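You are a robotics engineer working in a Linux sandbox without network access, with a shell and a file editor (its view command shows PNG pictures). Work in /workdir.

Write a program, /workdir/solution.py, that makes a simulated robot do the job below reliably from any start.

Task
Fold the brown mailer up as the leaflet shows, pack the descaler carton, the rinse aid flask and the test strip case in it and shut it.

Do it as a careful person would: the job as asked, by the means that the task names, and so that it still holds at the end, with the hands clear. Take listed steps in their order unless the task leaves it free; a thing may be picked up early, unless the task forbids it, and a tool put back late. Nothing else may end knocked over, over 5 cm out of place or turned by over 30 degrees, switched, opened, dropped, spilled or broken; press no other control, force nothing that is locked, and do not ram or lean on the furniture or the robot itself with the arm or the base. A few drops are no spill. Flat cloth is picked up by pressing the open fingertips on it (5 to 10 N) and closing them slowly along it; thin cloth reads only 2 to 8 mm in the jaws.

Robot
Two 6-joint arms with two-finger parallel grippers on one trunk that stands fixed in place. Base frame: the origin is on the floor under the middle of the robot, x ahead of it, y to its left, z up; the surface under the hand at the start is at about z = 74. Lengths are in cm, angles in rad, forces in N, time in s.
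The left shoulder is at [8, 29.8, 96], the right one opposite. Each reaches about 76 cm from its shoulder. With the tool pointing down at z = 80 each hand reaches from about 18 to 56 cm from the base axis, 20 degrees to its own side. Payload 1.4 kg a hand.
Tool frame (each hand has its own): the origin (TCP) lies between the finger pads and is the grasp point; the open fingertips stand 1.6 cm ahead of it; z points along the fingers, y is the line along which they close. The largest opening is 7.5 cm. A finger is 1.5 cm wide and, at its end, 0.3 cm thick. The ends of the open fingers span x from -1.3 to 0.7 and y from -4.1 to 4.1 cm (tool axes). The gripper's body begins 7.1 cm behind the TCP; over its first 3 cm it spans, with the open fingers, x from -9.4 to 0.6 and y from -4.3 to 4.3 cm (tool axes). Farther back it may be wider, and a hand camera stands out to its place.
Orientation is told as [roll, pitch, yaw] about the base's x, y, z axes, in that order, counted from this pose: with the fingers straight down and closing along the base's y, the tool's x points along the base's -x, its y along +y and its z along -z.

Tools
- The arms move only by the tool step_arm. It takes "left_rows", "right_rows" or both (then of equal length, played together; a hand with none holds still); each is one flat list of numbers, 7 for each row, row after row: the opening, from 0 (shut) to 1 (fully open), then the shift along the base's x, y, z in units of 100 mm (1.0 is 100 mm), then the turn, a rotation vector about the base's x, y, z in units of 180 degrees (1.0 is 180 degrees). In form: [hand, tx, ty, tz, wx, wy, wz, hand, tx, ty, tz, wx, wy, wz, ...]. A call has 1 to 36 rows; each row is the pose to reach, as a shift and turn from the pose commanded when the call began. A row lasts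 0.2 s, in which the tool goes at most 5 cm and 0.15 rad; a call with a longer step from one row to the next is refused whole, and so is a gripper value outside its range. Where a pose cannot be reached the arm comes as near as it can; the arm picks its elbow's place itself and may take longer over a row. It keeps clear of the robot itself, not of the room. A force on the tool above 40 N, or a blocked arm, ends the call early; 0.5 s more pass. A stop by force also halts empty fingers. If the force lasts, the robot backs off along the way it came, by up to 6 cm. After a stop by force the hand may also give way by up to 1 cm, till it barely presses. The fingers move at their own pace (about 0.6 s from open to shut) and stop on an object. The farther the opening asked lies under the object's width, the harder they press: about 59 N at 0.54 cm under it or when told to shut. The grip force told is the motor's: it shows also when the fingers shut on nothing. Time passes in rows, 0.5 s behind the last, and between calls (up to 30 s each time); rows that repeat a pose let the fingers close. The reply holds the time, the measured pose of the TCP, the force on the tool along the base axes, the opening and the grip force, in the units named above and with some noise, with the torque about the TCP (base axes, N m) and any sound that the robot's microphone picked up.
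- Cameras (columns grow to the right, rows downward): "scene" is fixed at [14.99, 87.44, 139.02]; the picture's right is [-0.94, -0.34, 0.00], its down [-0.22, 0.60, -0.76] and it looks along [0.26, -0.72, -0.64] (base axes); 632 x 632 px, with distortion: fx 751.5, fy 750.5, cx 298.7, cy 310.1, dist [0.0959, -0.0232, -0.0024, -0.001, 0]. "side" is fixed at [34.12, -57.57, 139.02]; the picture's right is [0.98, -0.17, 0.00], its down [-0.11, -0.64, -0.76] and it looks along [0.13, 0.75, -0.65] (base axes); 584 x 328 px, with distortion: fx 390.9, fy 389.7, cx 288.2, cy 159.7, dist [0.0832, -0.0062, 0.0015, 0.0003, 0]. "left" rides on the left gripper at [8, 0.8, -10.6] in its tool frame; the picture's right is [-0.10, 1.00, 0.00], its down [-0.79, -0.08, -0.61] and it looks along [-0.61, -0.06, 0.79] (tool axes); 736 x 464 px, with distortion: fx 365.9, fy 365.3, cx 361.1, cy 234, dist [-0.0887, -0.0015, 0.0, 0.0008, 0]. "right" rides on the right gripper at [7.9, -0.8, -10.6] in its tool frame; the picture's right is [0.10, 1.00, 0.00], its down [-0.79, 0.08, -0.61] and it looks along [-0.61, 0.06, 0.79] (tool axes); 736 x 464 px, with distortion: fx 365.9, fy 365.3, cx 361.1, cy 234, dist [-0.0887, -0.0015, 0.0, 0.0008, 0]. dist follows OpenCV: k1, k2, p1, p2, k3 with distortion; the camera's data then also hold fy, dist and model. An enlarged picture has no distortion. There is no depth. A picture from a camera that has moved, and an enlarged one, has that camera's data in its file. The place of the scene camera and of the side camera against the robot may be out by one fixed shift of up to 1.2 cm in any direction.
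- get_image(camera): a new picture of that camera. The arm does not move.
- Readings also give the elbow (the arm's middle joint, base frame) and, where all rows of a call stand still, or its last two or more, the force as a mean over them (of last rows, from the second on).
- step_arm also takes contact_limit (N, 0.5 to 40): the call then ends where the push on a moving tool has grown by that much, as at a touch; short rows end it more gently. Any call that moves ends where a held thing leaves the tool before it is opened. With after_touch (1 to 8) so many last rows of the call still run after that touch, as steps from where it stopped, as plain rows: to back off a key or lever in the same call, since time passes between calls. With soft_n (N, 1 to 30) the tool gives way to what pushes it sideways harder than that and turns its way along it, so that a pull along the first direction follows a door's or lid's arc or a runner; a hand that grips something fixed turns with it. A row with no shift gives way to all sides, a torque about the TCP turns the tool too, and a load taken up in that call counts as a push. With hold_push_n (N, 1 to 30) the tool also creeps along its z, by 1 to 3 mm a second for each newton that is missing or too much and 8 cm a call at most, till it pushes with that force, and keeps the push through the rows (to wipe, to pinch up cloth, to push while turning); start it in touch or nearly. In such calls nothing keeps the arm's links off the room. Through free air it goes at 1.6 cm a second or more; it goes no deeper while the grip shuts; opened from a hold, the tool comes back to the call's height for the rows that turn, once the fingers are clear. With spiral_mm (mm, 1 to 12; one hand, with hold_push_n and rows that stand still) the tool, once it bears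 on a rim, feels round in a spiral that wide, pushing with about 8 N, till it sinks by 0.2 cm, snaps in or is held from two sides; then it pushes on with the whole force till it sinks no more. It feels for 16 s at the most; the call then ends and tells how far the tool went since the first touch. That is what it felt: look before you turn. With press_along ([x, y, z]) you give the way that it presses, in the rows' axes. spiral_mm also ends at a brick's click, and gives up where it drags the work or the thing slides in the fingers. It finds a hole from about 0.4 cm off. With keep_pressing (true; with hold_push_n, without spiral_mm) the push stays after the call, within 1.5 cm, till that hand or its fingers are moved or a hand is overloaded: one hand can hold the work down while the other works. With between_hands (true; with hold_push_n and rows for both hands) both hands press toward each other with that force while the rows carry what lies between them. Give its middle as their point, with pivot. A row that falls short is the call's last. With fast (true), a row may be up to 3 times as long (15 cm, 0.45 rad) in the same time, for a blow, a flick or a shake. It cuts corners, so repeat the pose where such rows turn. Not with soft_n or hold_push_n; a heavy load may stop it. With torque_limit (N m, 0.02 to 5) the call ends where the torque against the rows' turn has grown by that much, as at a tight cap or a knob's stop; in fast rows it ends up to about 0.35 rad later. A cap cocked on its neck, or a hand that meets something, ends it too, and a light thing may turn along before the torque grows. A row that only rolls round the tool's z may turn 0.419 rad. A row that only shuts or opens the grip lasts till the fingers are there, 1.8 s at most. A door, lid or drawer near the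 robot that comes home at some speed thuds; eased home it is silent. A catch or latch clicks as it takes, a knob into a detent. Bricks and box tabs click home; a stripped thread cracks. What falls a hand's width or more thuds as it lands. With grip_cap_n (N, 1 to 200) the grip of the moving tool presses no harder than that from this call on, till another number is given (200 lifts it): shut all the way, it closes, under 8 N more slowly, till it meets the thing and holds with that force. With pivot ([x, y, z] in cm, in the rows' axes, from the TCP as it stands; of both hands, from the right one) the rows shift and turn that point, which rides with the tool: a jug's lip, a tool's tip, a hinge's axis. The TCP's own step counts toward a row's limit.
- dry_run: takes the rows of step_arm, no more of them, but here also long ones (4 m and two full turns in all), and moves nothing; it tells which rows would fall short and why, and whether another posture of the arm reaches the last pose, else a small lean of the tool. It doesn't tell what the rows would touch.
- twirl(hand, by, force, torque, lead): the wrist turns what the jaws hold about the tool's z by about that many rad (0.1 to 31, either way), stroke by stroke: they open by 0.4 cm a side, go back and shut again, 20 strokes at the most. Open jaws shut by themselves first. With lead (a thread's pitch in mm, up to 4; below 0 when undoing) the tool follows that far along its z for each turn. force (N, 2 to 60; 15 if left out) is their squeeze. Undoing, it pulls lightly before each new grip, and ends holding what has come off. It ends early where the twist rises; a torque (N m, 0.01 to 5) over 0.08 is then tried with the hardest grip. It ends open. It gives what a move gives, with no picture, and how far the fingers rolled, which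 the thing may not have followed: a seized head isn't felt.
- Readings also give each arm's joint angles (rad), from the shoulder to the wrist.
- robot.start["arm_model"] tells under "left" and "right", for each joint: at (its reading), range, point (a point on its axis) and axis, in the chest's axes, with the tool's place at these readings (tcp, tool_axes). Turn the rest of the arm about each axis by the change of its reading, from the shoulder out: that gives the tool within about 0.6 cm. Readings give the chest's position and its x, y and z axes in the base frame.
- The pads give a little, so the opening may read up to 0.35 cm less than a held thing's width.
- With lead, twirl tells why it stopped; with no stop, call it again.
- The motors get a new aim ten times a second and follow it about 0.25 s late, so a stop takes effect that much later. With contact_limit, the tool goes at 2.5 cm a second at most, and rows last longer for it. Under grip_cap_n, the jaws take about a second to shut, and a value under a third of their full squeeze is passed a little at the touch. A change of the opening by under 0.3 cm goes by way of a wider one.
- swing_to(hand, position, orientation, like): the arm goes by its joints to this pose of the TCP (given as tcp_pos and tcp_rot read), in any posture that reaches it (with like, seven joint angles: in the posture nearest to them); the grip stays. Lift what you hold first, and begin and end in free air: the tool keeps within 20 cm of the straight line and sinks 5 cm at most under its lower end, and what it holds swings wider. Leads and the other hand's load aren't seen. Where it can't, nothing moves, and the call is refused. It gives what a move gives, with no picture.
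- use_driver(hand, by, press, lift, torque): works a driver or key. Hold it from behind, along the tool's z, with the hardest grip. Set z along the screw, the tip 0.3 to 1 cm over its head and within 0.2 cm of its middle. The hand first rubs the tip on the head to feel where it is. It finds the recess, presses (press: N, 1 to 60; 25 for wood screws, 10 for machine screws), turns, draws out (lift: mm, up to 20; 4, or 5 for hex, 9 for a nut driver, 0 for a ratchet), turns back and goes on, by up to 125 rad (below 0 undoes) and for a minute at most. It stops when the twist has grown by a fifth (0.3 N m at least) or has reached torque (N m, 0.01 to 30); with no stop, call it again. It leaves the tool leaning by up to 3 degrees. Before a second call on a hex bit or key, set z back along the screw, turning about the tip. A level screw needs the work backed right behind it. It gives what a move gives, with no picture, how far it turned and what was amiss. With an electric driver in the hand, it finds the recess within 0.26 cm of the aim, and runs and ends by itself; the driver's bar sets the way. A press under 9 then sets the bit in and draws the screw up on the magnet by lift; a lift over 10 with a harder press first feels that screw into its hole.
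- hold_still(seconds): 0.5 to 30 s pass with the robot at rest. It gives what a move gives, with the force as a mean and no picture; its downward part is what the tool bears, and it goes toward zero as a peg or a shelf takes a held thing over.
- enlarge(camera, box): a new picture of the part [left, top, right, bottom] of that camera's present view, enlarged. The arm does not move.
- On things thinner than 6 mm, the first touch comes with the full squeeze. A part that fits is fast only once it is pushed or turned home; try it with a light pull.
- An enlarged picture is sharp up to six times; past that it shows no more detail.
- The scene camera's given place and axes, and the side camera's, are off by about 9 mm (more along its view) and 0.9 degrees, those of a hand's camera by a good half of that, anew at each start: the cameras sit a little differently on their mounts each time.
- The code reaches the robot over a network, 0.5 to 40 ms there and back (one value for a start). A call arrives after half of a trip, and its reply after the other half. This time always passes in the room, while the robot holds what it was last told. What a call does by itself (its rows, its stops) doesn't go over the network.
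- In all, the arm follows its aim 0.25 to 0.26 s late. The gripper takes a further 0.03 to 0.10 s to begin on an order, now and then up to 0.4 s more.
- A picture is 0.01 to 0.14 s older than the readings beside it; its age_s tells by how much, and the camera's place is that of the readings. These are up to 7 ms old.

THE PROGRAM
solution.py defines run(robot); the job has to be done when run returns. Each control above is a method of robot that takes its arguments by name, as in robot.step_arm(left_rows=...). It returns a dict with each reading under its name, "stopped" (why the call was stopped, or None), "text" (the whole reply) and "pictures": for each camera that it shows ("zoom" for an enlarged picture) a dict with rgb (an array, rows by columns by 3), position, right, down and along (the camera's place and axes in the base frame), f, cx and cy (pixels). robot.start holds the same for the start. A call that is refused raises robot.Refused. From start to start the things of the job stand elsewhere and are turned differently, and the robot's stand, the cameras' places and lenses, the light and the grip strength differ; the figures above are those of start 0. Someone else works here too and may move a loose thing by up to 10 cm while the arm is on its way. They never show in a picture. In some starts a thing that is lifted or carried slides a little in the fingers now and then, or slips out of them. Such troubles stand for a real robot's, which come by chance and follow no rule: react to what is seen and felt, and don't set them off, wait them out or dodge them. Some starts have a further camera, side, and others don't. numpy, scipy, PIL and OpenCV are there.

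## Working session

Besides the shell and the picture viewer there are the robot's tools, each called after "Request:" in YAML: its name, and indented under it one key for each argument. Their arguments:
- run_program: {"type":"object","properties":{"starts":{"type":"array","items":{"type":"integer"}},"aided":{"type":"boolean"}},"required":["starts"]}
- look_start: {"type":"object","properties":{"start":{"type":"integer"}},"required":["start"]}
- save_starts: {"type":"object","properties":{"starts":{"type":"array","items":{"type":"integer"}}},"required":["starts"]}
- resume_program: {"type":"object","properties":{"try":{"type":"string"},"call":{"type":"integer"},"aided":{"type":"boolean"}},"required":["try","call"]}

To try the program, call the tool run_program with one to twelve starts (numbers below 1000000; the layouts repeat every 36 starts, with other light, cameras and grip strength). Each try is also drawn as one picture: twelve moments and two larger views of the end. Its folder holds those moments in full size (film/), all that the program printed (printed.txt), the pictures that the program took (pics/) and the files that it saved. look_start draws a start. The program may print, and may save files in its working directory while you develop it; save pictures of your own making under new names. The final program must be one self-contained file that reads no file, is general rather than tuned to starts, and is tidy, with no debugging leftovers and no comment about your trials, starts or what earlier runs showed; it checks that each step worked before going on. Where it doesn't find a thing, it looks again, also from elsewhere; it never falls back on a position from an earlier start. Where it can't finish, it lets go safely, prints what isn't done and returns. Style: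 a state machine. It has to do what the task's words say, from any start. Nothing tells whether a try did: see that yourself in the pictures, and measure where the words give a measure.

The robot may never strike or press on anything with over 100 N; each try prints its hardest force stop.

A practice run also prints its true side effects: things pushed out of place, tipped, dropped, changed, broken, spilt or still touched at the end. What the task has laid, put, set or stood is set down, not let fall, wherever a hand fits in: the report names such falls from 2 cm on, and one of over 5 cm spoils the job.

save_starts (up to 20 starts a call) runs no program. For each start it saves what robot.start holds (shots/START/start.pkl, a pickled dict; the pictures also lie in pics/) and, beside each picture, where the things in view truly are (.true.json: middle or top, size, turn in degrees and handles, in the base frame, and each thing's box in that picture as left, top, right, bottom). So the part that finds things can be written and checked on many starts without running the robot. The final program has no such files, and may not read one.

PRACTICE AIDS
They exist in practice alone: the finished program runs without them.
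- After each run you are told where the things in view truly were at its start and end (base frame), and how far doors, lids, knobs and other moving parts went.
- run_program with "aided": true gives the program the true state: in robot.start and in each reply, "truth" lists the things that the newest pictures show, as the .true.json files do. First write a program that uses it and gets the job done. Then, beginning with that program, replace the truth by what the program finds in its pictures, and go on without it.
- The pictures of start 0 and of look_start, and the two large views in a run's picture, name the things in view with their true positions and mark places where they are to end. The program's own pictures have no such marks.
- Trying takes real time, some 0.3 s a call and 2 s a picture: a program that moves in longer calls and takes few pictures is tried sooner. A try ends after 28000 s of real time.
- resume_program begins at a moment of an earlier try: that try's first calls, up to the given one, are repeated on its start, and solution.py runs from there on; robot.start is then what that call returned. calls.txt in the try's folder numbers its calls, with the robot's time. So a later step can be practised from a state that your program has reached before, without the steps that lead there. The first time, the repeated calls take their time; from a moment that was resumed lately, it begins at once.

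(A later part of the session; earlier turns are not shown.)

Request:
run_program:
  starts: [0]
  aided: true

```text
start 0: the program ran to its end; ended at 3 s after 9 calls; force stops 0; side effects: none; picture: runs/003_start0/film.png
truly, at the start (base frame, cm): brown mailer middle [40.9, 17.5, 74.1], turned 122.0 degrees; descaler carton middle [32.3, -14.8, 74.9], turned 130.0 degrees; brown mailer inside top [40.5, 17.3, 74.3], turned 122.0 degrees; rinse aid flask middle [35.6, 48.7, 75.0], turned -142.0 degrees; test strip case middle [57.8, -12.6, 74.8], turned -137.0 degrees; brown mailer left lid wing middle [32.0, -1.3, 74.1], turned to 0.0 degrees (shut 90.0, open 0.0); brown mailer tuck flap middle [18.9, 3.8, 74.1], turned to -0.0 degrees (shut 90.0, open 0.0); brown mailer right back ear middle [27.2, 23.0, 74.1], turned to 0.0 degrees (shut 90.0, open 0.0); brown mailer right outer wall middle [33.8, 28.8, 74.1], turned to -0.0 degrees (shut 90.0, open 0.0); brown mailer right wall top middle [31.8, 32.0, 74.1], turned to 0.0 degrees (shut 90.0, open 0.0); brown mailer lid middle [26.0, 8.2, 74.1], turned to -0.0 degrees (shut 90.0, open 0.0); brown mailer right inner wall middle [29.8, 35.1, 74.1], turned to 0.0 degrees (shut 90.0, open 0.0); brown mailer left back ear middle [39.8, 2.8, 74.1], turned to 0.0 degrees (shut 90.0, open 0.0); brown mailer right lid wing middle [20.0, 17.8, 74.1], turned to 0.0 degrees (shut 90.0, open 0.0); brown mailer right front ear middle [41.9, 32.2, 74.1], turned to -0.0 degrees (shut 90.0, open 0.0); brown mailer back wall middle [33.3, 12.8, 74.1], turned to -0.0 degrees (shut 90.0, open 0.0)
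truly, at the end (base frame, cm): brown mailer middle [40.9, 17.5, 74.1], turned 122.0 degrees; descaler carton middle [32.3, -14.8, 74.9], turned 130.0 degrees; brown mailer inside top [40.5, 17.3, 74.3], turned 122.0 degrees; rinse aid flask middle [35.6, 48.7, 75.0], turned -142.0 degrees; test strip case middle [57.8, -12.6, 74.8], turned -137.0 degrees; brown mailer right front ear middle [41.9, 32.2, 74.1], turned to -0.0 degrees (shut 90.0, open 0.0); brown mailer right wall top middle [31.8, 32.0, 74.1], turned to 0.0 degrees (shut 90.0, open 0.0); brown mailer right outer wall middle [33.8, 28.8, 74.1], turned to -0.0 degrees (shut 90.0, open 0.0); brown mailer right inner wall middle [29.8, 35.1, 74.1], turned to 0.0 degrees (shut 90.0, open 0.0); brown mailer left lid wing middle [32.0, -1.3, 74.1], turned to 0.0 degrees (shut 90.0, open 0.0); brown mailer front wall middle [48.3, 22.2, 74.1], turned to 0.0 degrees (shut 90.0, open 0.0); brown mailer tuck flap middle [18.9, 3.8, 74.1], turned to -0.0 degrees (shut 90.0, open 0.0); brown mailer right back ear middle [27.2, 23.0, 74.1], turned to 0.0 degrees (shut 90.0, open 0.0); brown mailer left back ear middle [39.8, 2.8, 74.1], turned to 0.0 degrees (shut 90.0, open 0.0); brown mailer lid middle [26.0, 8.2, 74.1], turned to -0.0 degrees (shut 90.0, open 0.0); brown mailer back wall middle [33.3, 12.8, 74.1], turned to -0.0 degrees (shut 90.0, open 0.0)
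truly, parts that move: brown mailer left lid wing turns from 90 (shut) to 0 (open) degrees: 0 at the start, 0 to 0 on the way, 0 at the end; brown mailer tuck flap turns from 90 (shut) to 0 (open) degrees: -0 at the start, -0 to -0 on the way, -0 at the end; brown mailer right back ear turns from 90 (shut) to 0 (open) degrees: 0 at the start, 0 to 0 on the way, 0 at the end; brown mailer right outer wall turns from 90 (shut) to 0 (open) degrees: -0 at the start, -0 to -0 on the way, -0 at the end; brown mailer right wall top turns from 90 (shut) to 0 (open) degrees: 0 at the start, 0 to 0 on the way, 0 at the end; brown mailer lid turns from 90 (shut) to 0 (open) degrees: -0 at the start, -0 to -0 on the way, -0 at the end; brown mailer right inner wall turns from 90 (shut) to 0 (open) degrees: 0 at the start, 0 to 0 on the way, 0 at the end; brown mailer left back ear turns from 90 (shut) to 0 (open) degrees: 0 at the start, 0 to 0 on the way, 0 at the end
is': [0.85, 0.53, 0.0], 'pivot': [35.6, 25.8, 74.1], 'now': -0.0, 'shut_open': [90.0, 0.0]}
{'name': 'brown mailer left lid wing', 'centre': [32.0, -1.3, 74.1], 'handles': [[32.6, -4.1, 74.1]], 'moves': 'turns', 'axis': [-0.85, -0.53, 0.0], 'pivot': [30.8, 0.9, 74.1], 'now': 0.0, 'shut_open': [90.0, 0.0]}
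{'name': 'brown mailer right back ear', 'centre': [27.2, 23.0, 74.1], 'handles': [[26.5, 24.7, 74.1]], 'moves': 'turns', 'axis': [0.85, 0.53, 0.0], 'pivot': [28.3, 20.8, 74.1], 'now': 0.0, 'shut_open': [90.0, 0.0]}
{'name': 'brown mailer right front ear', 'centre': [41.9, 32.2, 74.1], 'handles': [[40.6, 33.5, 74.1]], 'moves': 'turns', 'axis': [0.85, 0.53, 0.0], 'pivot': [43.4, 30.3, 74.1], 'now': -0.0, 'shut_open': [90.0, 0.0]}
{'name': 'brown mailer tuck flap', 'centre': [18.9, 3.8, 74.1], 'handles': [[17.0, 2.6, 74.1]], 'moves': 'turns', 'axis': [-0.53, 0.85, 0.0], 'pivot': [21.6, 5.4, 74.1], 'now': -0.0, 'shut_open': [90.0, 0.0]}
{'name': 'brown mailer left back ear', 'centre': [39.8, 2.8, 74.1], 'handles': [[41.1, 1.5, 74.1]], 'moves': 'turns', 'axis': [-0.85, -0.53, 0.0], 'pivot': [38.3, 4.7, 74.1], 'now': 0.0, 'shut_open': [90.0, 0.0]}
{'name': 'brown mailer lid', 'centre': [26.0, 8.2, 74.1], 'moves': 'turns', 'axis': [-0.53, 0.85, 0.0], 'pivot': [30.4, 11.0, 74.1], 'now': -0.0, 'shut_open': [90.0, 0.0]}
{'name': 'brown mailer right lid wing', 'centre': [20.0, 17.8, 74.1], 'handles': [[17.8, 19.5, 74.1]], 'moves': 'turns', 'axis': [0.85, 0.53, 0.0], 'pivot': [21.5, 15.7, 74.1], 'now': 0.0, 'shut_open': [90.0, 0.0]}
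{'name': 'brown mailer back wall', 'centre': [33.3, 12.8, 74.1], 'moves': 'turns', 'axis': [-0.53, 0.85, 0.0], 'pivot': [36.3, 14.6, 74.1], 'now': -0.0, 'shut_open': [90.0, 0.0]}
every row is in reach
t: 3.3
left_tcp_pos: [40.11, 36.88, 99.99]
left_tcp_rot: [0.0, -0.736, -0.016]
left_force: [2.6, 0.0, 1.5]
left_torque: [0.01, 0.01, 0.03]
left_gripper_width: 7.49
left_gripper_force: 0.0
left_joint angles: [-0.26, -0.188, 0.0, 2.044, 0.571, 1.388, -0.208]
left_elbow: [3.13, 29.01, 121.71]
right_tcp_pos: [27.06, -15.19, 98.33]
right_tcp_rot: [-0.012, -0.002, 0.003]
right_force: [3.1, 1.1, 1.1]
right_torque: [-0.02, 0.02, -0.01]
right_gripper_width: 7.49
right_gripper_force: 0.0
right_joint angles: [0.534, 0.089, 0.0, 1.719, 1.339, 1.581, 0.531]
right_elbow: [9.48, -27.85, 122.32]
left joints allow a turn about the tool's z of: [1.92, -2.269]
chest position: [-0.01, 0.01, 95.99]
chest axes: [[1.0, 0.0, 0.0], [0.0, 1.0, 0.0], [0.0, 0.0, 1.0]]
```

```bash
cd /workdir; ls -R runs/003_start0 | head -60; cat runs/003_start0/calls.txt; head -c 6000 runs/003_start0/printed.txt
```

```text
runs/003_start0:
calls.txt
film
film.png
pics
printed.txt
solution.py

runs/003_start0/film:
00_0s.png
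01_0s.png
02_0s.png
03_1s.png
04_1s.png
05_1s.png
06_1s.png
07_1s.png
08_1s.png
09_3s.png
10_3s.png
11_3s.png

runs/003_start0/pics:
000_left.json
000_left.png
000_right.json
000_right.png
000_scene.json
000_scene.png
000_side.json
000_side.png
001_side.json
001_side.png
002_zoom.json
002_zoom.png
003_zoom.json
003_zoom.png
005_scene.json
005_scene.png
006_zoom.json
006_zoom.png
009_left.json
009_left.png
1 0.1 s get_image
2 0.1 s enlarge
3 0.1 s enlarge
4 1.2 s step_arm
5 1.2 s get_image
6 1.2 s enlarge
7 1.2 s dry_run
8 3.3 s step_arm
9 3.3 s get_image
['Refused', 'start']
dict_keys(['stopped', 'text', 'taken', 'truth', 'pictures'])
taken
{'name': 'brown mailer', 'centre': [40.9, 17.5, 74.1], 'size': [19.6, 10.8, 0.3], 'yaw': 122.0, 'tilt': 0, 'foot_top_z': [74.0, 74.3]}
{'name': 'descaler carton', 'centre': [32.3, -14.8, 74.9], 'size': [8.5, 5.0, 1.8], 'yaw': 130.0, 'tilt': 0, 'foot_top_z': [74.0, 75.8]}
{'name': 'brown mailer inside', 'top': [40.5, 17.3, 74.3], 'size': [15.2, 8.1], 'yaw': 122.0}
{'name': 'rinse aid flask', 'centre': [35.6, 48.7, 75.0], 'size': [9.1, 4.6, 2.0], 'yaw': -142.0, 'tilt': 0, 'foot_top_z': [74.0, 76.0]}
{'name': 'test strip case', 'centre': [57.8, -12.6, 74.8], 'size': [7.6, 4.4, 1.6], 'yaw': -137.0, 'tilt': 0, 'foot_top_z': [74.0, 75.6]}
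{'name': 'brown mailer left lid wing', 'centre': [32.0, -1.3, 74.1], 'handles': [[32.6, -4.1, 74.1]], 'moves': 'turns', 'axis': [-0.85, -0.53, 0.0], 'pivot': [30.8, 0.9, 74.1], 'now': 0.0, 'shut_open': [90.0, 0.0]}
{'name': 'brown mailer tuck flap', 'centre': [18.9, 3.8, 74.1], 'handles': [[17.0, 2.6, 74.1]], 'moves': 'turns', 'axis': [-0.53, 0.85, 0.0], 'pivot': [21.6, 5.4, 74.1], 'now': -0.0, 'shut_open': [90.0, 0.0]}
{'name': 'brown mailer right back ear', 'centre': [27.2, 23.0, 74.1], 'handles': [[26.5, 24.7, 74.1]], 'moves': 'turns', 'axis': [0.85, 0.53, 0.0], 'pivot': [28.3, 20.8, 74.1], 'now': 0.0, 'shut_open': [90.0, 0.0]}
{'name': 'brown mailer right outer wall', 'centre': [33.8, 28.8, 74.1], 'moves': 'turns', 'axis': [0.85, 0.53, 0.0], 'pivot': [35.6, 25.8, 74.1], 'now': -0.0, 'shut_open': [90.0, 0.0]}
{'name': 'brown mailer right wall top', 'centre': [31.8, 32.0, 74.1], 'moves': 'turns', 'axis': [0.85, 0.53, 0.0], 'pivot': [32.0, 31.7, 74.1], 'now': 0.0, 'shut_open': [90.0, 0.0]}
{'name': 'brown mailer lid', 'centre': [26.0, 8.2, 74.1], 'moves': 'turns', 'axis': [-0.53, 0.85, 0.0], 'pivot': [30.4, 11.0, 74.1], 'now': -0.0, 'shut_open': [90.0, 0.0]}
{'name': 'brown mailer right inner wall', 'centre': [29.8, 35.1, 74.1], 'handles': [[28.4, 37.4, 74.1]], 'moves': 'turns', 'axis': [0.85, 0.53, 0.0], 'pivot': [31.6, 32.3, 74.1], 'now': 0.0, 'shut_open': [90.0, 0.0]}
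{'name': 'brown mailer left back ear', 'centre': [39.8, 2.8, 74.1], 'handles': [[41.1, 1.5, 74.1]], 'moves': 'turns', 'axis': [-0.85, -0.53, 0.0], 'pivot': [38.3, 4.7, 74.1], 'now': 0.0, 'shut_open': [90.0, 0.0]}
{'name': 'brown mailer right lid wing', 'centre': [20.0, 17.8, 74.1], 'handles': [[17.8, 19.5, 74.1]], 'moves': 'turns', 'axis': [0.85, 0.53, 0.0], 'pivot': [21.5, 15.7, 74.1], 'now': 0.0, 'shut_open': [90.0, 0.0]}
{'name': 'brown mailer right front ear', 'centre': [41.9, 32.2, 74.1], 'handles': [[40.6, 33.5, 74.1]], 'moves': 'turns', 'axis': [0.85, 0.53, 0.0], 'pivot': [43.4, 30.3, 74.1], 'now': -0.0, 'shut_open': [90.0, 0.0]}
{'name': 'brown mailer back wall', 'centre': [33.3, 12.8, 74.1], 'moves': 'turns', 'axis': [-0.53, 0.85, 0.0], 'pivot': [36.3, 14.6, 74.1], 'now': -0.0, 'shut_open': [90.0, 0.0]}
{'position': array([ 34.12, -57.57, 139.02]), 'right': array([ 0.9849, -0.1731,  0.    ]), 'down': array([-0.112 , -0.6372, -0.7625]), 'along': array([ 0.132,  0.751, -0.647]), 'f': 538.0, 'cx': 173.3, 'cy': 197.0, 'age_s': 0.04, 'rgb': (327, 584, 3)}
dict_keys(['stopped', 'text', 't', 'left_tcp_pos', 'left_tcp_rot', 'left_force', 'left_torque', 'left_gripper_width', 'left_gripper_force', 'left_joint angles', 'left_elbow', 'right_tcp_pos', 'right_tcp_rot', 'right_force', 'right_torque', 'right_gripper_width', 'right_gripper_force', 'right_joint angles', 'right_elbow', "left joints allow a turn about the tool's z of", "right joints allow a turn about the tool's z of", 'chest position', 'chest axes', 'truth', 'pictures'])
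t: 1.2
left_tcp_pos: [28.43, 36.31, 100.55]
left_tcp_rot: [-0.007, 0.005, 0.038]
left_force: [-3.5, 1.3, -1.3]
left_torque: [-0.09, -0.01, 0.06]
left_gripper_width: 7.49
left_gripper_force: 0.1
left_joint angles: [-0.241, 0.024, 0.0, 1.702, 1.422, 1.564, -0.202]
left_elbow: [8.41, 30.59, 122.19]
right_tcp_pos: [26.84, -14.98, 98.44]
right_tcp_rot: [-0.015, 0.003, -0.021]
right_force: [1.8, 0.5, 1.4]
right_torque: [0.05, 0.02, -0.04]
right_gripper_width: 7.49
right_gripper_force: 0.0
right_joint angles: [0.541, 0.091, 0.0, 1.714, 1.347, 1.581, 0.562]
right_elbow: [9.83, -27.91, 122.37]
left joints allow a turn about the tool's z of: [1.92, -2.443]
right joints allow a turn about the tool's z of: [1.571, -2.793]
chest position: [-0.01, 0.01, 95.99]
chest axes: [[1.0, 0.0, 0.0], [0.0, 1.0, 0.0], [0.0, 0.0, 1.0]]
{'name': 'brown mailer', 'centre': [40.9, 17.5, 74.1], 'size': [19.6, 10.8, 0.3], 'yaw': 122.0, 'tilt': 0, 'foot_top_z': [74.0, 74.3]}
{'name': 'descaler carton', 'centre': [32.3, -14.8, 74.9], 'size': [8.5, 5.0, 1.8], 'yaw': 130.0, 'tilt': 0, 'foot_top_z': [74.0, 75.8]}
{'name': 'brown mailer inside', 'top': [40.5, 17.3, 74.3], 'size': [15.2, 8.1], 'yaw': 122.0}
{'name': 'rinse aid flask', 'centre': [35.6, 48.7, 75.0], 'size': [9.1, 4.6, 2.0], 'yaw': -142.0, 'tilt': 0, 'foot_top_z': [74.0, 76.0]}
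{'name': 'test strip case', 'centre': [57.8, -12.6, 74.8], 'size': [7.6, 4.4, 1.6], 'yaw': -137.0, 'tilt': 0, 'foot_top_z': [74.0, 75.6]}
{'name': 'brown mailer right inner wall', 'centre': [29.8, 35.1, 74.1], 'handles': [[28.4, 37.4, 74.1]], 'moves': 'turns', 'axis': [0.85, 0.53, 0.0], 'pivot': [31.6, 32.3, 74.1], 'now': 0.0, 'shut_open': [90.0, 0.0]}
{'name': 'brown mailer right wall top', 'centre': [31.8, 32.0, 74.1], 'moves': 'turns', 'axis': [0.85, 0.53, 0.0], 'pivot': [32.0, 31.7, 74.1], 'now': 0.0, 'shut_open': [90.0, 0.0]}
{'name': 'brown mailer right outer wall', 'centre': [33.8, 28.8, 74.1], 'moves': 'turns', 'axis': [0.85, 0.53, 0.0], 'pivot': [35.6, 25.8, 74.1], 'now': -0.0, 'shut_open': [90.0, 0.0]}
{'name': 'brown mailer left lid wing', 'centre': [32.0, -1.3, 74.1], 'handles': [[32.6, -4.1, 74.1]], 'moves': 'turns', 'axis': [-0.85, -0.53, 0.0], 'pivot': [30.8, 0.9, 74.1], 'now': 0.0, 'shut_open': [90.0, 0.0]}
{'name': 'brown mailer right back ear', 'centre': [27.2, 23.0
```

View /workdir/runs/003_start0/pics/002_zoom.png

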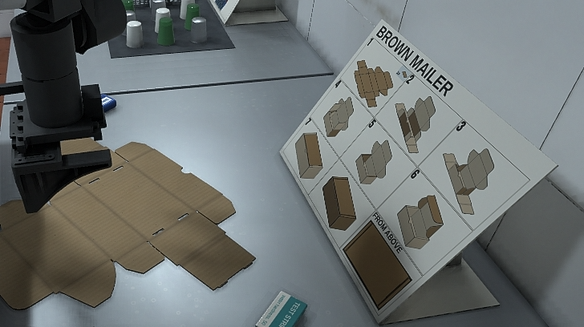

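View /workdir/runs/003_start0/pics/009_left.png

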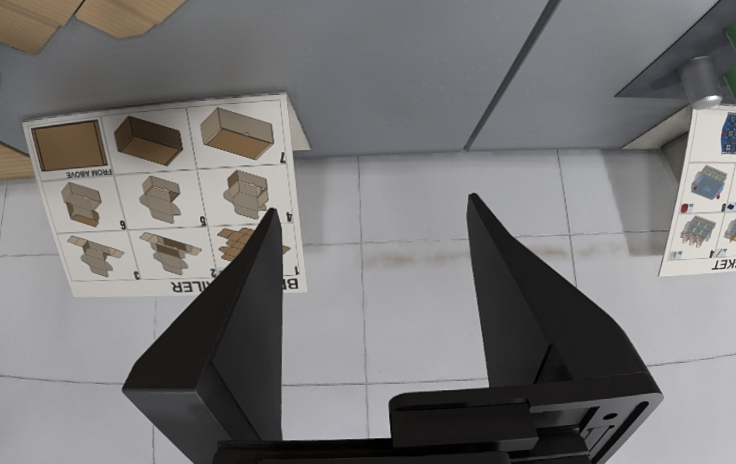

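View /workdir/runs/003_start0/pics/006_zoom.png

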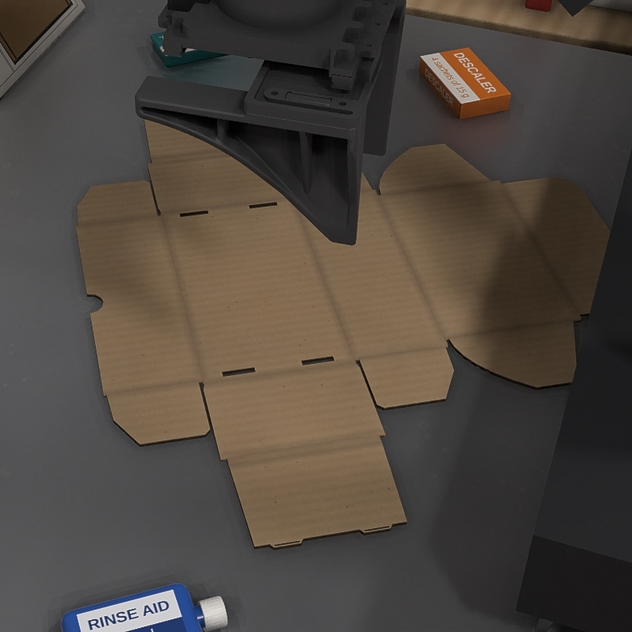

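```bash
cd /workdir; cat > solution.py <<'E'
import numpy as np, json
from scipy.spatial.transform import Rotation as Ro
def go(robot,hand,d,rv,g=1,n=None):
    d=np.array(d,float); rv=np.array(rv,float)
    n=n or int(max(np.linalg.norm(d)/3,np.linalg.norm(rv)/0.12))+1
    rows=[]
    for i in range(1,n+1): rows+=[g,*(d*i/n/10),*(rv*i/n/np.pi)]
    return robot.step_arm(**{hand+'_rows':[float(x) for x in rows]})
def run(robot):
    go(robot,'right',[0,-20,0],[0,0,0])
    go(robot,'left',[22,-15,8],[0,-0.6,0])
    r=robot.get_image(camera='left')
    for y0 in (20,120):
      for x0 in (100,220,340):
        r=robot.enlarge(camera='left',box=[x0,y0,x0+200,y0+126])
    r=go(robot,'left',[-12,10,-18],[0,0.6,0])
    print(r['text'])
    def shots():
        for c in ('scene','side'):
            p=robot.get_image(camera=c)['pictures'][c]
            q=np.array(r['left_tcp_pos'])+[0,0,5]-p['position']
            u=p['cx']+p['f']*q@p['right']/(q@p['along']); v=p['cy']+p['f']*q@p['down']/(q@p['along'])
            s=p['f']*14/(q@p['along'])
            robot.enlarge(camera=c,box=[int(max(u-s,0)),int(max(v-s,0)),int(u+s),int(v+s)])
    shots()
    r=go(robot,'left',[0,0,0],[0,0,0],g=0,n=5); shots(); robot.get_image(camera='left')
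    r=go(robot,'left',[0,0,0],[0,0,1.3],g=0); shots()
    r=go(robot,'left',[0,0,0],[0,0,0],g=1,n=5); shots()
    r=go(robot,'left',[0,0,0],[0,0,-2.6],g=1); shots()
E
```

```text
(no output)
```

Request:
run_program:
  starts: [7]

```text
start 7: the program ran to its end; ended at 19 s after 35 calls; force stops 0; side effects: none; picture: runs/004_start7/film.png
truly, at the start (base frame, cm): brown mailer middle [36.3, 6.9, 74.1], turned -83.0 degrees; descaler carton middle [30.7, -24.2, 74.9], turned -39.0 degrees; brown mailer inside top [36.7, 7.0, 74.3], turned -83.0 degrees; rinse aid flask middle [34.3, 41.3, 75.0], turned -22.0 degrees; test strip case middle [52.2, -18.2, 74.8], turned 65.0 degrees; brown mailer right front ear middle [29.1, -6.0, 74.1], turned to -0.0 degrees (shut 90.0, open 0.0); brown mailer right wall top middle [38.4, -10.0, 74.1], turned to 0.0 degrees (shut 90.0, open 0.0); brown mailer right outer wall middle [37.9, -6.3, 74.1], turned to -0.0 degrees (shut 90.0, open 0.0); brown mailer right inner wall middle [38.9, -13.7, 74.1], turned to 0.0 degrees (shut 90.0, open 0.0); brown mailer left front ear middle [26.2, 17.6, 74.1], turned to -0.0 degrees (shut 90.0, open 0.0); brown mailer left outer wall middle [34.6, 20.1, 74.1], turned to -0.0 degrees (shut 90.0, open 0.0); brown mailer front wall middle [27.5, 5.8, 74.1], turned to 0.0 degrees (shut 90.0, open 0.0); brown mailer left wall top middle [34.1, 23.9, 74.1], turned to 0.0 degrees (shut 90.0, open 0.0); brown mailer right back ear middle [46.4, -3.8, 74.1], turned to 0.0 degrees (shut 90.0, open 0.0); brown mailer left inner wall middle [33.7, 27.6, 74.1], turned to 0.0 degrees (shut 90.0, open 0.0); brown mailer left back ear middle [43.4, 19.8, 74.1], turned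 to 0.0 degrees (shut 90.0, open 0.0)
truly, at the end (base frame, cm): brown mailer middle [36.3, 6.9, 74.1], turned -83.0 degrees; descaler carton middle [30.7, -24.2, 74.9], turned -39.0 degrees; brown mailer inside top [36.7, 7.0, 74.3], turned -83.0 degrees; rinse aid flask middle [34.3, 41.3, 75.0], turned -22.0 degrees; test strip case middle [52.2, -18.2, 74.8], turned 65.0 degrees; brown mailer left outer wall middle [34.6, 20.1, 74.1], turned to -0.0 degrees (shut 90.0, open 0.0); brown mailer left front ear middle [26.2, 17.6, 74.1], turned to -0.0 degrees (shut 90.0, open 0.0); brown mailer left wall top middle [34.1, 23.9, 74.1], turned to 0.0 degrees (shut 90.0, open 0.0); brown mailer front wall middle [27.5, 5.8, 74.1], turned to 0.0 degrees (shut 90.0, open 0.0); brown mailer left back ear middle [43.4, 19.8, 74.1], turned to 0.0 degrees (shut 90.0, open 0.0); brown mailer back wall middle [45.1, 8.0, 74.1], turned to -0.0 degrees (shut 90.0, open 0.0); brown mailer left inner wall middle [33.7, 27.6, 74.1], turned to 0.0 degrees (shut 90.0, open 0.0); brown mailer left lid wing middle [52.2, 20.3, 74.1], turned to 0.0 degrees (shut 90.0, open 0.0); brown mailer lid middle [53.7, 9.1, 74.1], turned to -0.0 degrees (shut 90.0, open 0.0); brown mailer right outer wall middle [37.9, -6.3, 74.1], turned to -0.0 degrees (shut 90.0, open 0.0); brown mailer right front ear middle [29.1, -6.0, 74.1], turned to -0.0 degrees (shut 90.0, open 0.0)
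truly, parts that move: brown mailer right front ear turns from 90 (shut) to 0 (open) degrees: -0 at the start, -0 to -0 on the way, -0 at the end; brown mailer right wall top turns from 90 (shut) to 0 (open) degrees: 0 at the start, 0 to 0 on the way, 0 at the end; brown mailer right outer wall turns from 90 (shut) to 0 (open) degrees: -0 at the start, -0 to -0 on the way, -0 at the end; brown mailer right inner wall turns from 90 (shut) to 0 (open) degrees: 0 at the start, 0 to 0 on the way, 0 at the end; brown mailer left front ear turns from 90 (shut) to 0 (open) degrees: -0 at the start, -0 to -0 on the way, -0 at the end; brown mailer left outer wall turns from 90 (shut) to 0 (open) degrees: -0 at the start, -0 to -0 on the way, -0 at the end; brown mailer front wall turns from 90 (shut) to 0 (open) degrees: 0 at the start, 0 to 0 on the way, 0 at the end; brown mailer left wall top turns from 90 (shut) to 0 (open) degrees: 0 at the start, 0 to 0 on the way, 0 at the end
t: 6.5
left_tcp_pos: [34.26, 13.27, 86.26]
left_tcp_rot: [0.007, 0.15, 0.007]
left_force: [0.9, -1.0, 0.5]
left_torque: [0.03, 0.02, 0.06]
left_gripper_width: 7.52
left_gripper_force: 0.0
left_joint angles: [0.447, 0.572, 0.0, 1.595, 1.114, 1.511, 0.449]
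left_elbow: [20.78, 22.95, 118.37]
right_tcp_pos: [31.29, -30.74, 94.96]
right_tcp_rot: [0.007, 0.017, 0.005]
right_force: [2.8, 0.0, 1.0]
right_torque: [0.0, 0.02, -0.05]
right_gripper_width: 7.5
right_gripper_force: 0.0
right_joint angles: [-0.028, 0.119, 0.0, 1.822, 1.218, 1.566, -0.033]
right_elbow: [11.17, -30.19, 122.11]
left joints allow a turn about the tool's z of: [2.618, -1.571]
chest position: [-0.01, 0.02, 96.0]
chest axes: [[1.0, 0.0, 0.0], [0.0, 1.0, 0.0], [0.0, 0.0, 1.0]]
```

```bash
cd /workdir; ls runs/004_start7/pics/*.png; cat > dev/mont.py <<'E'
import cv2,numpy as np,sys
def mont(files,cols,w,out,rot=False,label=True):
    ims=[]
    for f in files:
        im=cv2.imread(f) if isinstance(f,str) else f
        if rot: im=im[::-1,::-1].copy()
        im=cv2.resize(im,(w,int(im.shape[0]*w/im.shape[1])),interpolation=cv2.INTER_AREA if w<im.shape[1] else cv2.INTER_CUBIC)
        if label and isinstance(f,str): cv2.putText(im,f.split('/')[-1][:-4],(4,16),0,0.5,(0,255,255),1)
        ims.append(im)
    rows=[]
    for r in range(0,len(ims),cols):
        g=ims[r:r+cols]; h=max(i.shape[0] for i in g)
        g=[np.pad(i,((0,h-i.shape[0]),(0,0),(0,0))) for i in g]
        g+=[np.zeros((h,w,3),np.uint8)]*(cols-len(g))
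        rows.append(np.hstack(g))
    cv2.imwrite(out,np.vstack(rows))
if __name__=='__main__':
    a=sys.argv[1:]
    rot=a[0]=='-r'
    if rot:a=a[1:]
    mont(a[3:],int(a[0]),int(a[1]),a[2],rot)
E
P=runs/004_start7/pics; python3 dev/mont.py -r 3 600 view/a.png $P/003_left.png $P/00[4-9]_zoom.png; python3 dev/mont.py 4 480 view/b.png $P/01[1-9]_zoom.png $P/0[23]*_zoom.png
```

```text
runs/004_start7/pics/000_left.png
runs/004_start7/pics/000_right.png
runs/004_start7/pics/000_scene.png
runs/004_start7/pics/000_side.png
runs/004_start7/pics/003_left.png
runs/004_start7/pics/004_zoom.png
runs/004_start7/pics/005_zoom.png
runs/004_start7/pics/006_zoom.png
runs/004_start7/pics/007_zoom.png
runs/004_start7/pics/008_zoom.png
runs/004_start7/pics/009_zoom.png
runs/004_start7/pics/012_scene.png
runs/004_start7/pics/013_zoom.png
runs/004_start7/pics/014_side.png
runs/004_start7/pics/015_zoom.png
runs/004_start7/pics/017_scene.png
runs/004_start7/pics/018_zoom.png
runs/004_start7/pics/019_side.png
runs/004_start7/pics/020_zoom.png
runs/004_start7/pics/021_left.png
runs/004_start7/pics/023_scene.png
runs/004_start7/pics/024_zoom.png
runs/004_start7/pics/025_side.png
runs/004_start7/pics/026_zoom.png
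runs/004_start7/pics/028_scene.png
runs/004_start7/pics/029_zoom.png
runs/004_start7/pics/030_side.png
runs/004_start7/pics/031_zoom.png
runs/004_start7/pics/034_scene.png
runs/004_start7/pics/035_zoom.png
runs/004_start7/pics/036_side.png
runs/004_start7/pics/037_zoom.png
```

View /workdir/view/a.png

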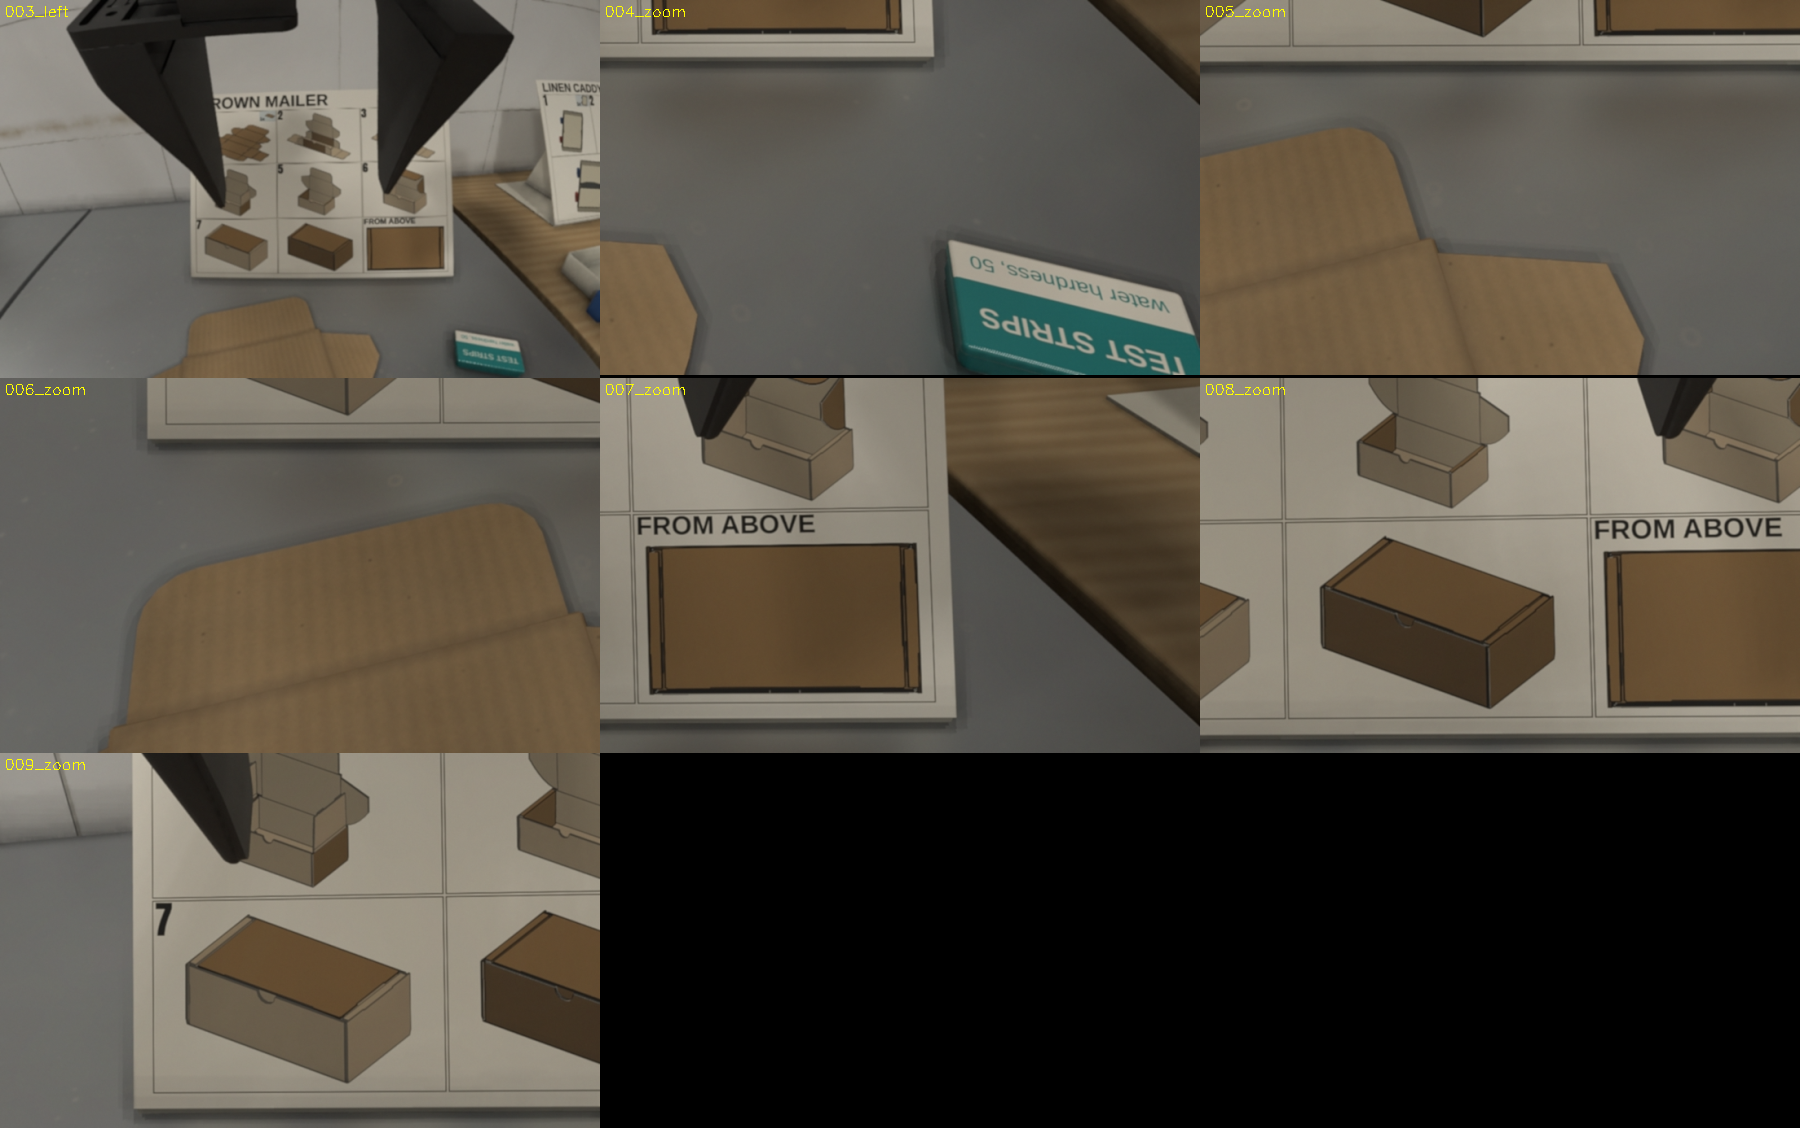

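View /workdir/view/b.png

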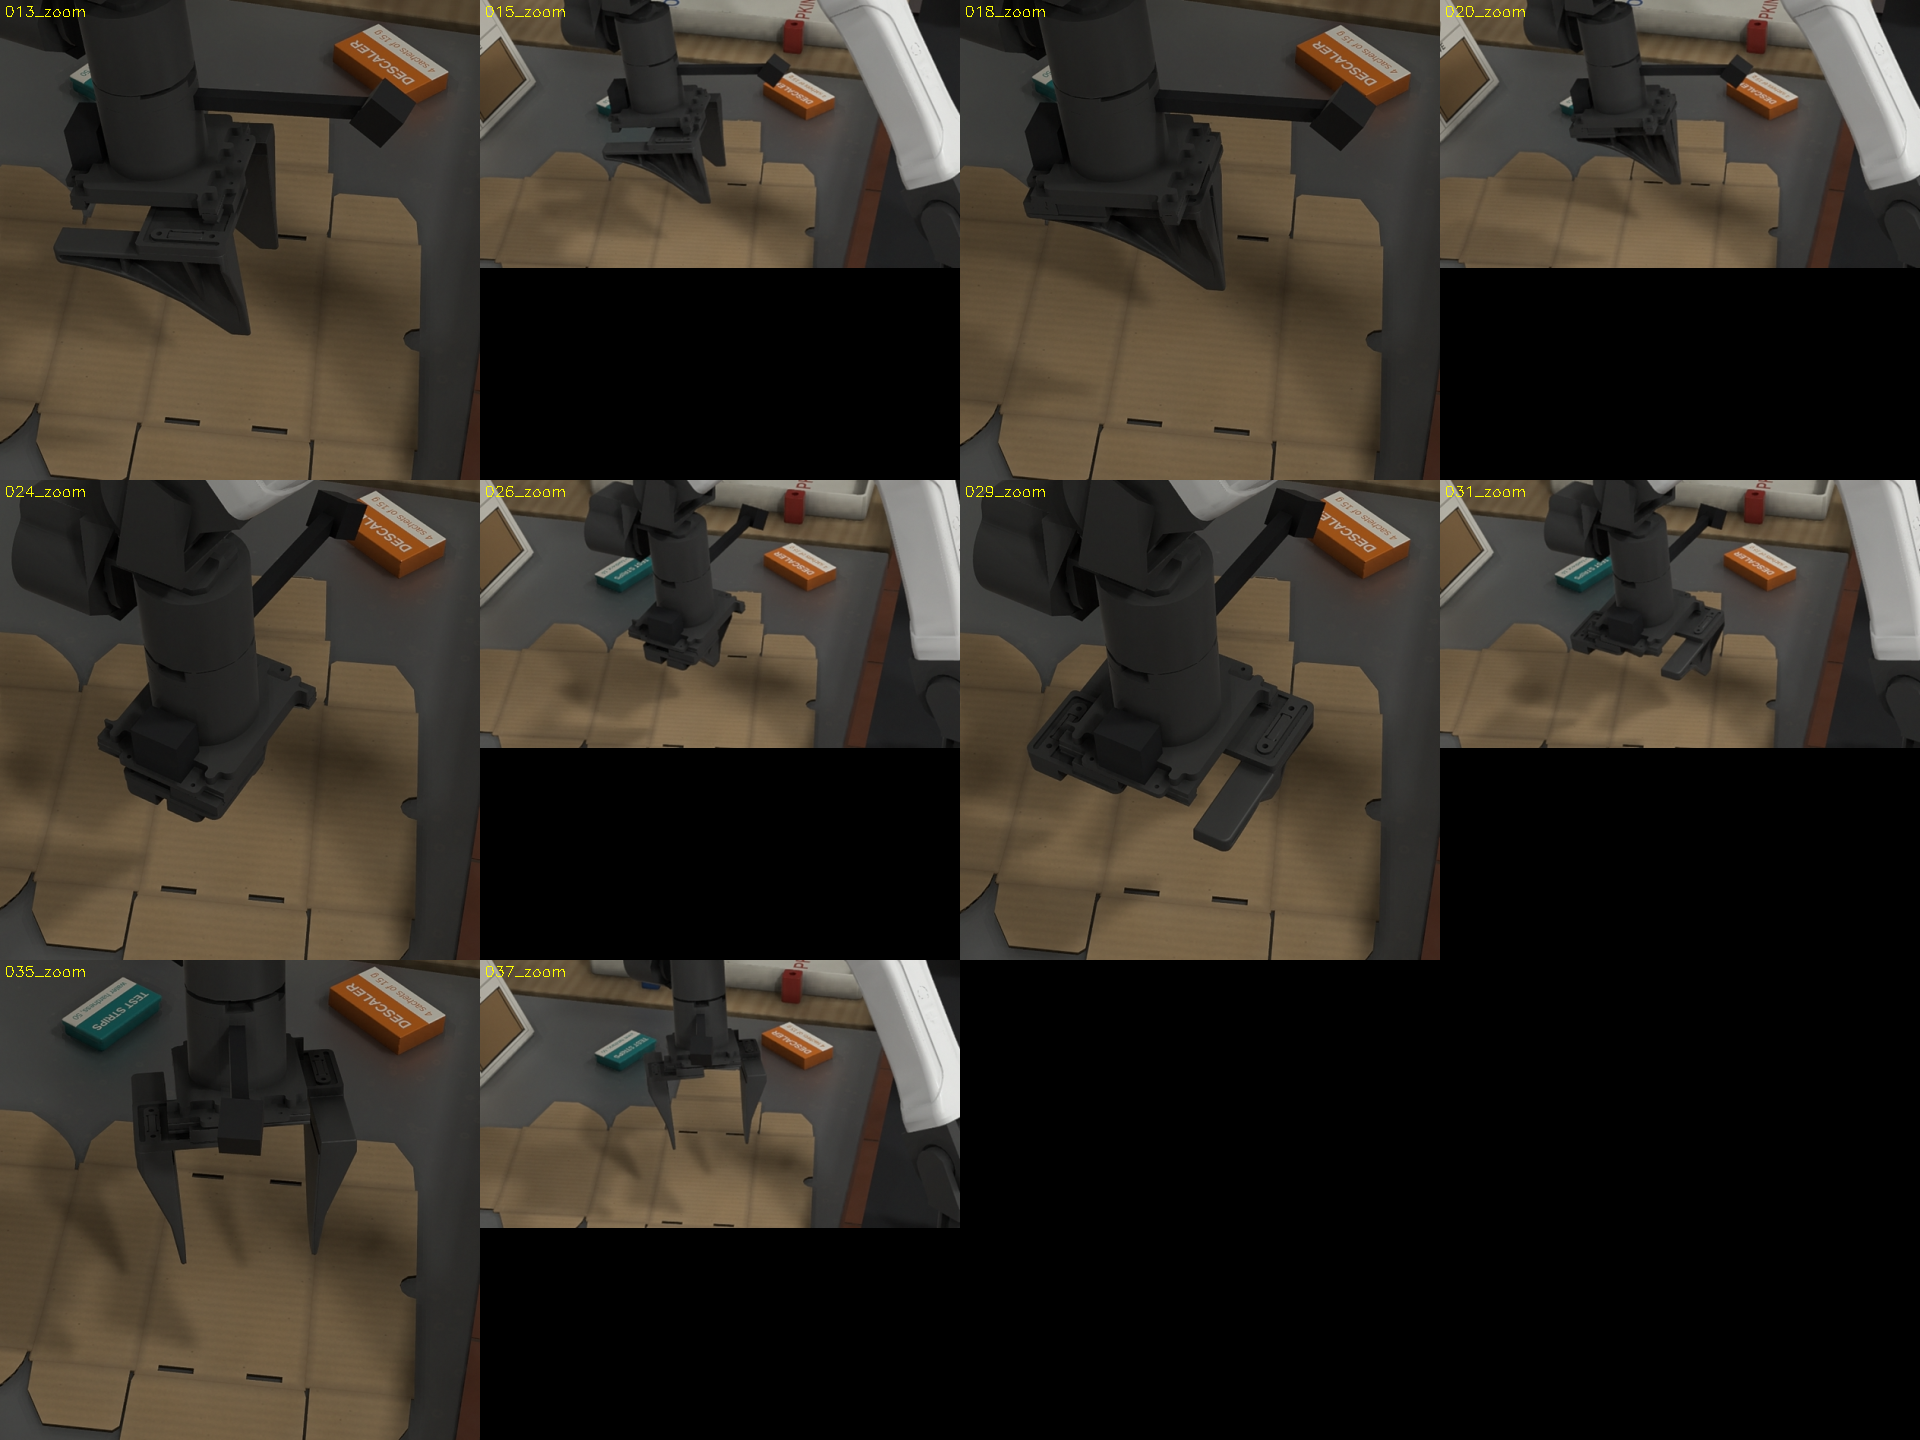

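```bash
cd /workdir; which gcc g++ cc clang; python3 -V; python3 -c "
import pkgutil; print([m.name for m in pkgutil.iter_modules() if 'site-packages' in str(m.module_finder) or 'dist-packages' in str(m.module_finder)])"
cat > dev/kin.py <<'E'
import pickle, numpy as np
s=pickle.load(open('/workdir/shots/0/start.pkl','rb'))
from scipy.spatial.transform import Rotation as Ro
def rot(v): return Ro.from_rotvec(v).as_matrix()
def fk(m,q):
    R=np.eye(3); t=np.zeros(3); pts=[];ax=[]
    for i in range(7):
        if i==2: continue
        a=np.array(m['axis'][i]); a=a/np.linalg.norm(a); p=np.array(m['point'][i])
        pts.append(R@p+t); ax.append(R@a)
        Ri=rot(a*(q[i]-m['at'][i])); t=R@(p-Ri@p)+t; R=R@Ri
    return R@np.array(m['tcp'])+t, R@np.array(m['tool_axes']).T, np.array(pts), np.array(ax)
if __name__=='__main__':
    np.set_printoptions(precision=3,suppress=True)
    for i in (0,1,2):
      s=pickle.load(open(f'/workdir/shots/{i}/start.pkl','rb'))
      for h in ('left','right'):
        p,R,pts,ax=fk(s['arm_model'][h],[0,0,0,np.pi/2,np.pi/2,np.pi/2,0])
        print(h,p,R.ravel()); print(pts.ravel()); print(ax.ravel())
E
python3 dev/kin.py
python3 - <<'E'
import json,glob,numpy as np
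acc={}
for i in range(36):
    th={}
    for f in glob.glob(f'/workdir/shots/{i}/pics/*.true.json'):
        for x in json.load(open(f))['things']: th[x['name']]=x
    m=th['brown mailer']; c=np.array(m['centre'][:2])
    # refine yaw from the spread of parts
    a=np.radians(m['yaw']); R=np.array([[np.cos(a),np.sin(a)],[-np.sin(a),np.cos(a)]])
    for n,x in th.items():
        if 'pivot' in x:
            acc.setdefault(n,[]).append([*(R@(np.array(x['pivot'][:2])-c)),x['pivot'][2],*(R@(np.array(x['centre'][:2])-c))])
for n in sorted(acc): print(n,len(acc[n]),np.round(np.mean(acc[n],0),2))
E
```

```text
Python 3.13.15
['OpenGL', 'PIL', 'absl', 'etils', 'fsspec', 'glfw', 'importlib_resources', 'mujoco', 'numpy', 'scipy', 'typing_extensions', 'zipp']
left [28.106 30.005  8.369] [-1. -0.  0. -0.  1.  0. -0.  0. -1.]
[ 6.    30.    -4.09   8.002 29.999 -0.     8.001 29.993 26.402 32.493
 30.    32.404 36.444 30.002 25.002 32.504 30.001 21.473]
[ 0.  0. -1.  0.  1.  0.  0.  1.  0.  0.  1.  0.  1. -0.  0. -0. -0.  1.]
right [ 28.104 -30.001   8.366] [-1.  0. -0.  0.  1.  0. -0.  0. -1.]
[  6.    -30.     -4.09    8.001 -30.      0.      8.    -30.001  26.397
  32.498 -30.002  32.403  36.451 -30.003  24.995  32.503 -29.998  21.473]
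[ 0.  0.  1.  0.  1.  0.  0.  1. -0.  0.  1. -0. -1.  0. -0. -0.  0. -1.]
left [28.099 30.002  8.369] [-1.  0.  0.  0.  1.  0. -0.  0. -1.]
[ 6.    30.    -4.09   8.    29.999  0.     8.001 29.996 26.398 32.498
 29.999 32.403 36.448 30.002 24.999 32.496 30.001 21.472]
[ 0.  0. -1.  0.  1.  0.  0.  1. -0.  0.  1. -0.  1. -0.  0. -0. -0.  1.]
right [ 28.098 -30.001   8.366] [-1.  0.  0.  0.  1. -0. -0. -0. -1.]
[  6.    -30.     -4.09    8.001 -29.999   0.      8.004 -29.994  26.4
  32.5   -30.001  32.396  36.452 -30.002  24.996  32.5   -30.005  21.466]
[ 0.  0.  1.  0.  1.  0.  0.  1.  0.  0.  1.  0. -1.  0. -0.  0. -0. -1.]
left [28.102 30.002  8.369] [-1. -0.  0.  0.  1.  0. -0.  0. -1.]
[ 6.    30.    -4.09   7.997 30.001  0.     8.    30.001 26.404 32.503
 29.992 32.401 36.448 29.993 24.999 32.498 29.995 21.471]
[ 0.  0. -1.  0.  1.  0.  0.  1. -0.  0.  1.  0.  1. -0.  0. -0. -0.  1.]
right [ 28.106 -30.007   8.375] [-1. -0.  0. -0.  1. -0. -0. -0. -1.]
[  6.    -30.     -4.09    8.001 -29.997   0.      8.    -30.     26.405
  32.501 -29.993  32.4    36.453 -30.001  25.005  32.505 -30.002  21.469]
[ 0.  0.  1. -0.  1.  0. -0.  1.  0. -0.  1.  0. -1. -0. -0.  0. -0. -1.]
brown mailer back wall 28 [-0.00e+00  5.39e+00  7.41e+01  1.00e-02  8.85e+00]
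brown mailer front wall 28 [ 0.   -5.39 74.1   0.   -8.83]
brown mailer left back ear 27 [ -9.5    8.92  74.1  -11.89   8.7 ]
brown mailer left front ear 33 [ -9.48  -8.93  74.1  -11.89  -8.71]
brown mailer left inner wall 29 [-1.741e+01 -1.000e-02  7.410e+01 -2.082e+01 -0.000e+00]
brown mailer left lid wing 10 [ -8.73  17.37  74.1  -11.28  17.48]
brown mailer left outer wall 32 [-9.830e+00 -0.000e+00  7.410e+01 -1.331e+01 -2.000e-02]
brown mailer left wall top 32 [-1.672e+01 -1.000e-02  7.410e+01 -1.709e+01 -2.000e-02]
brown mailer lid 8 [0.000e+00 1.230e+01 7.410e+01 1.000e-02 1.756e+01]
brown mailer right back ear 27 [ 9.47  8.93 74.1  11.88  8.71]
brown mailer right front ear 28 [ 9.5  -8.92 74.1  11.9  -8.7 ]
brown mailer right inner wall 31 [1.741e+01 1.000e-02 7.410e+01 2.081e+01 0.000e+00]
brown mailer right lid wing 11 [ 8.72 17.37 74.1  11.25 17.52]
brown mailer right outer wall 31 [ 9.82 -0.   74.1  13.31  0.  ]
brown mailer right wall top 32 [16.74  0.   74.1  17.09 -0.  ]
brown mailer tuck flap 5 [-1.000e-02  2.276e+01  7.410e+01  1.000e-02  2.587e+01]which: no gcc in (/usr/local/sbin:/usr/local/bin:/usr/sbin:/usr/bin:/sbin:/bin)
which: no g++ in (/usr/local/sbin:/usr/local/bin:/usr/sbin:/usr/bin:/sbin:/bin)
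which: no cc in (/usr/local/sbin:/usr/local/bin:/usr/sbin:/usr/bin:/sbin:/bin)
which: no clang in (/usr/local/sbin:/usr/local/bin:/usr/sbin:/usr/bin:/sbin:/bin)
```

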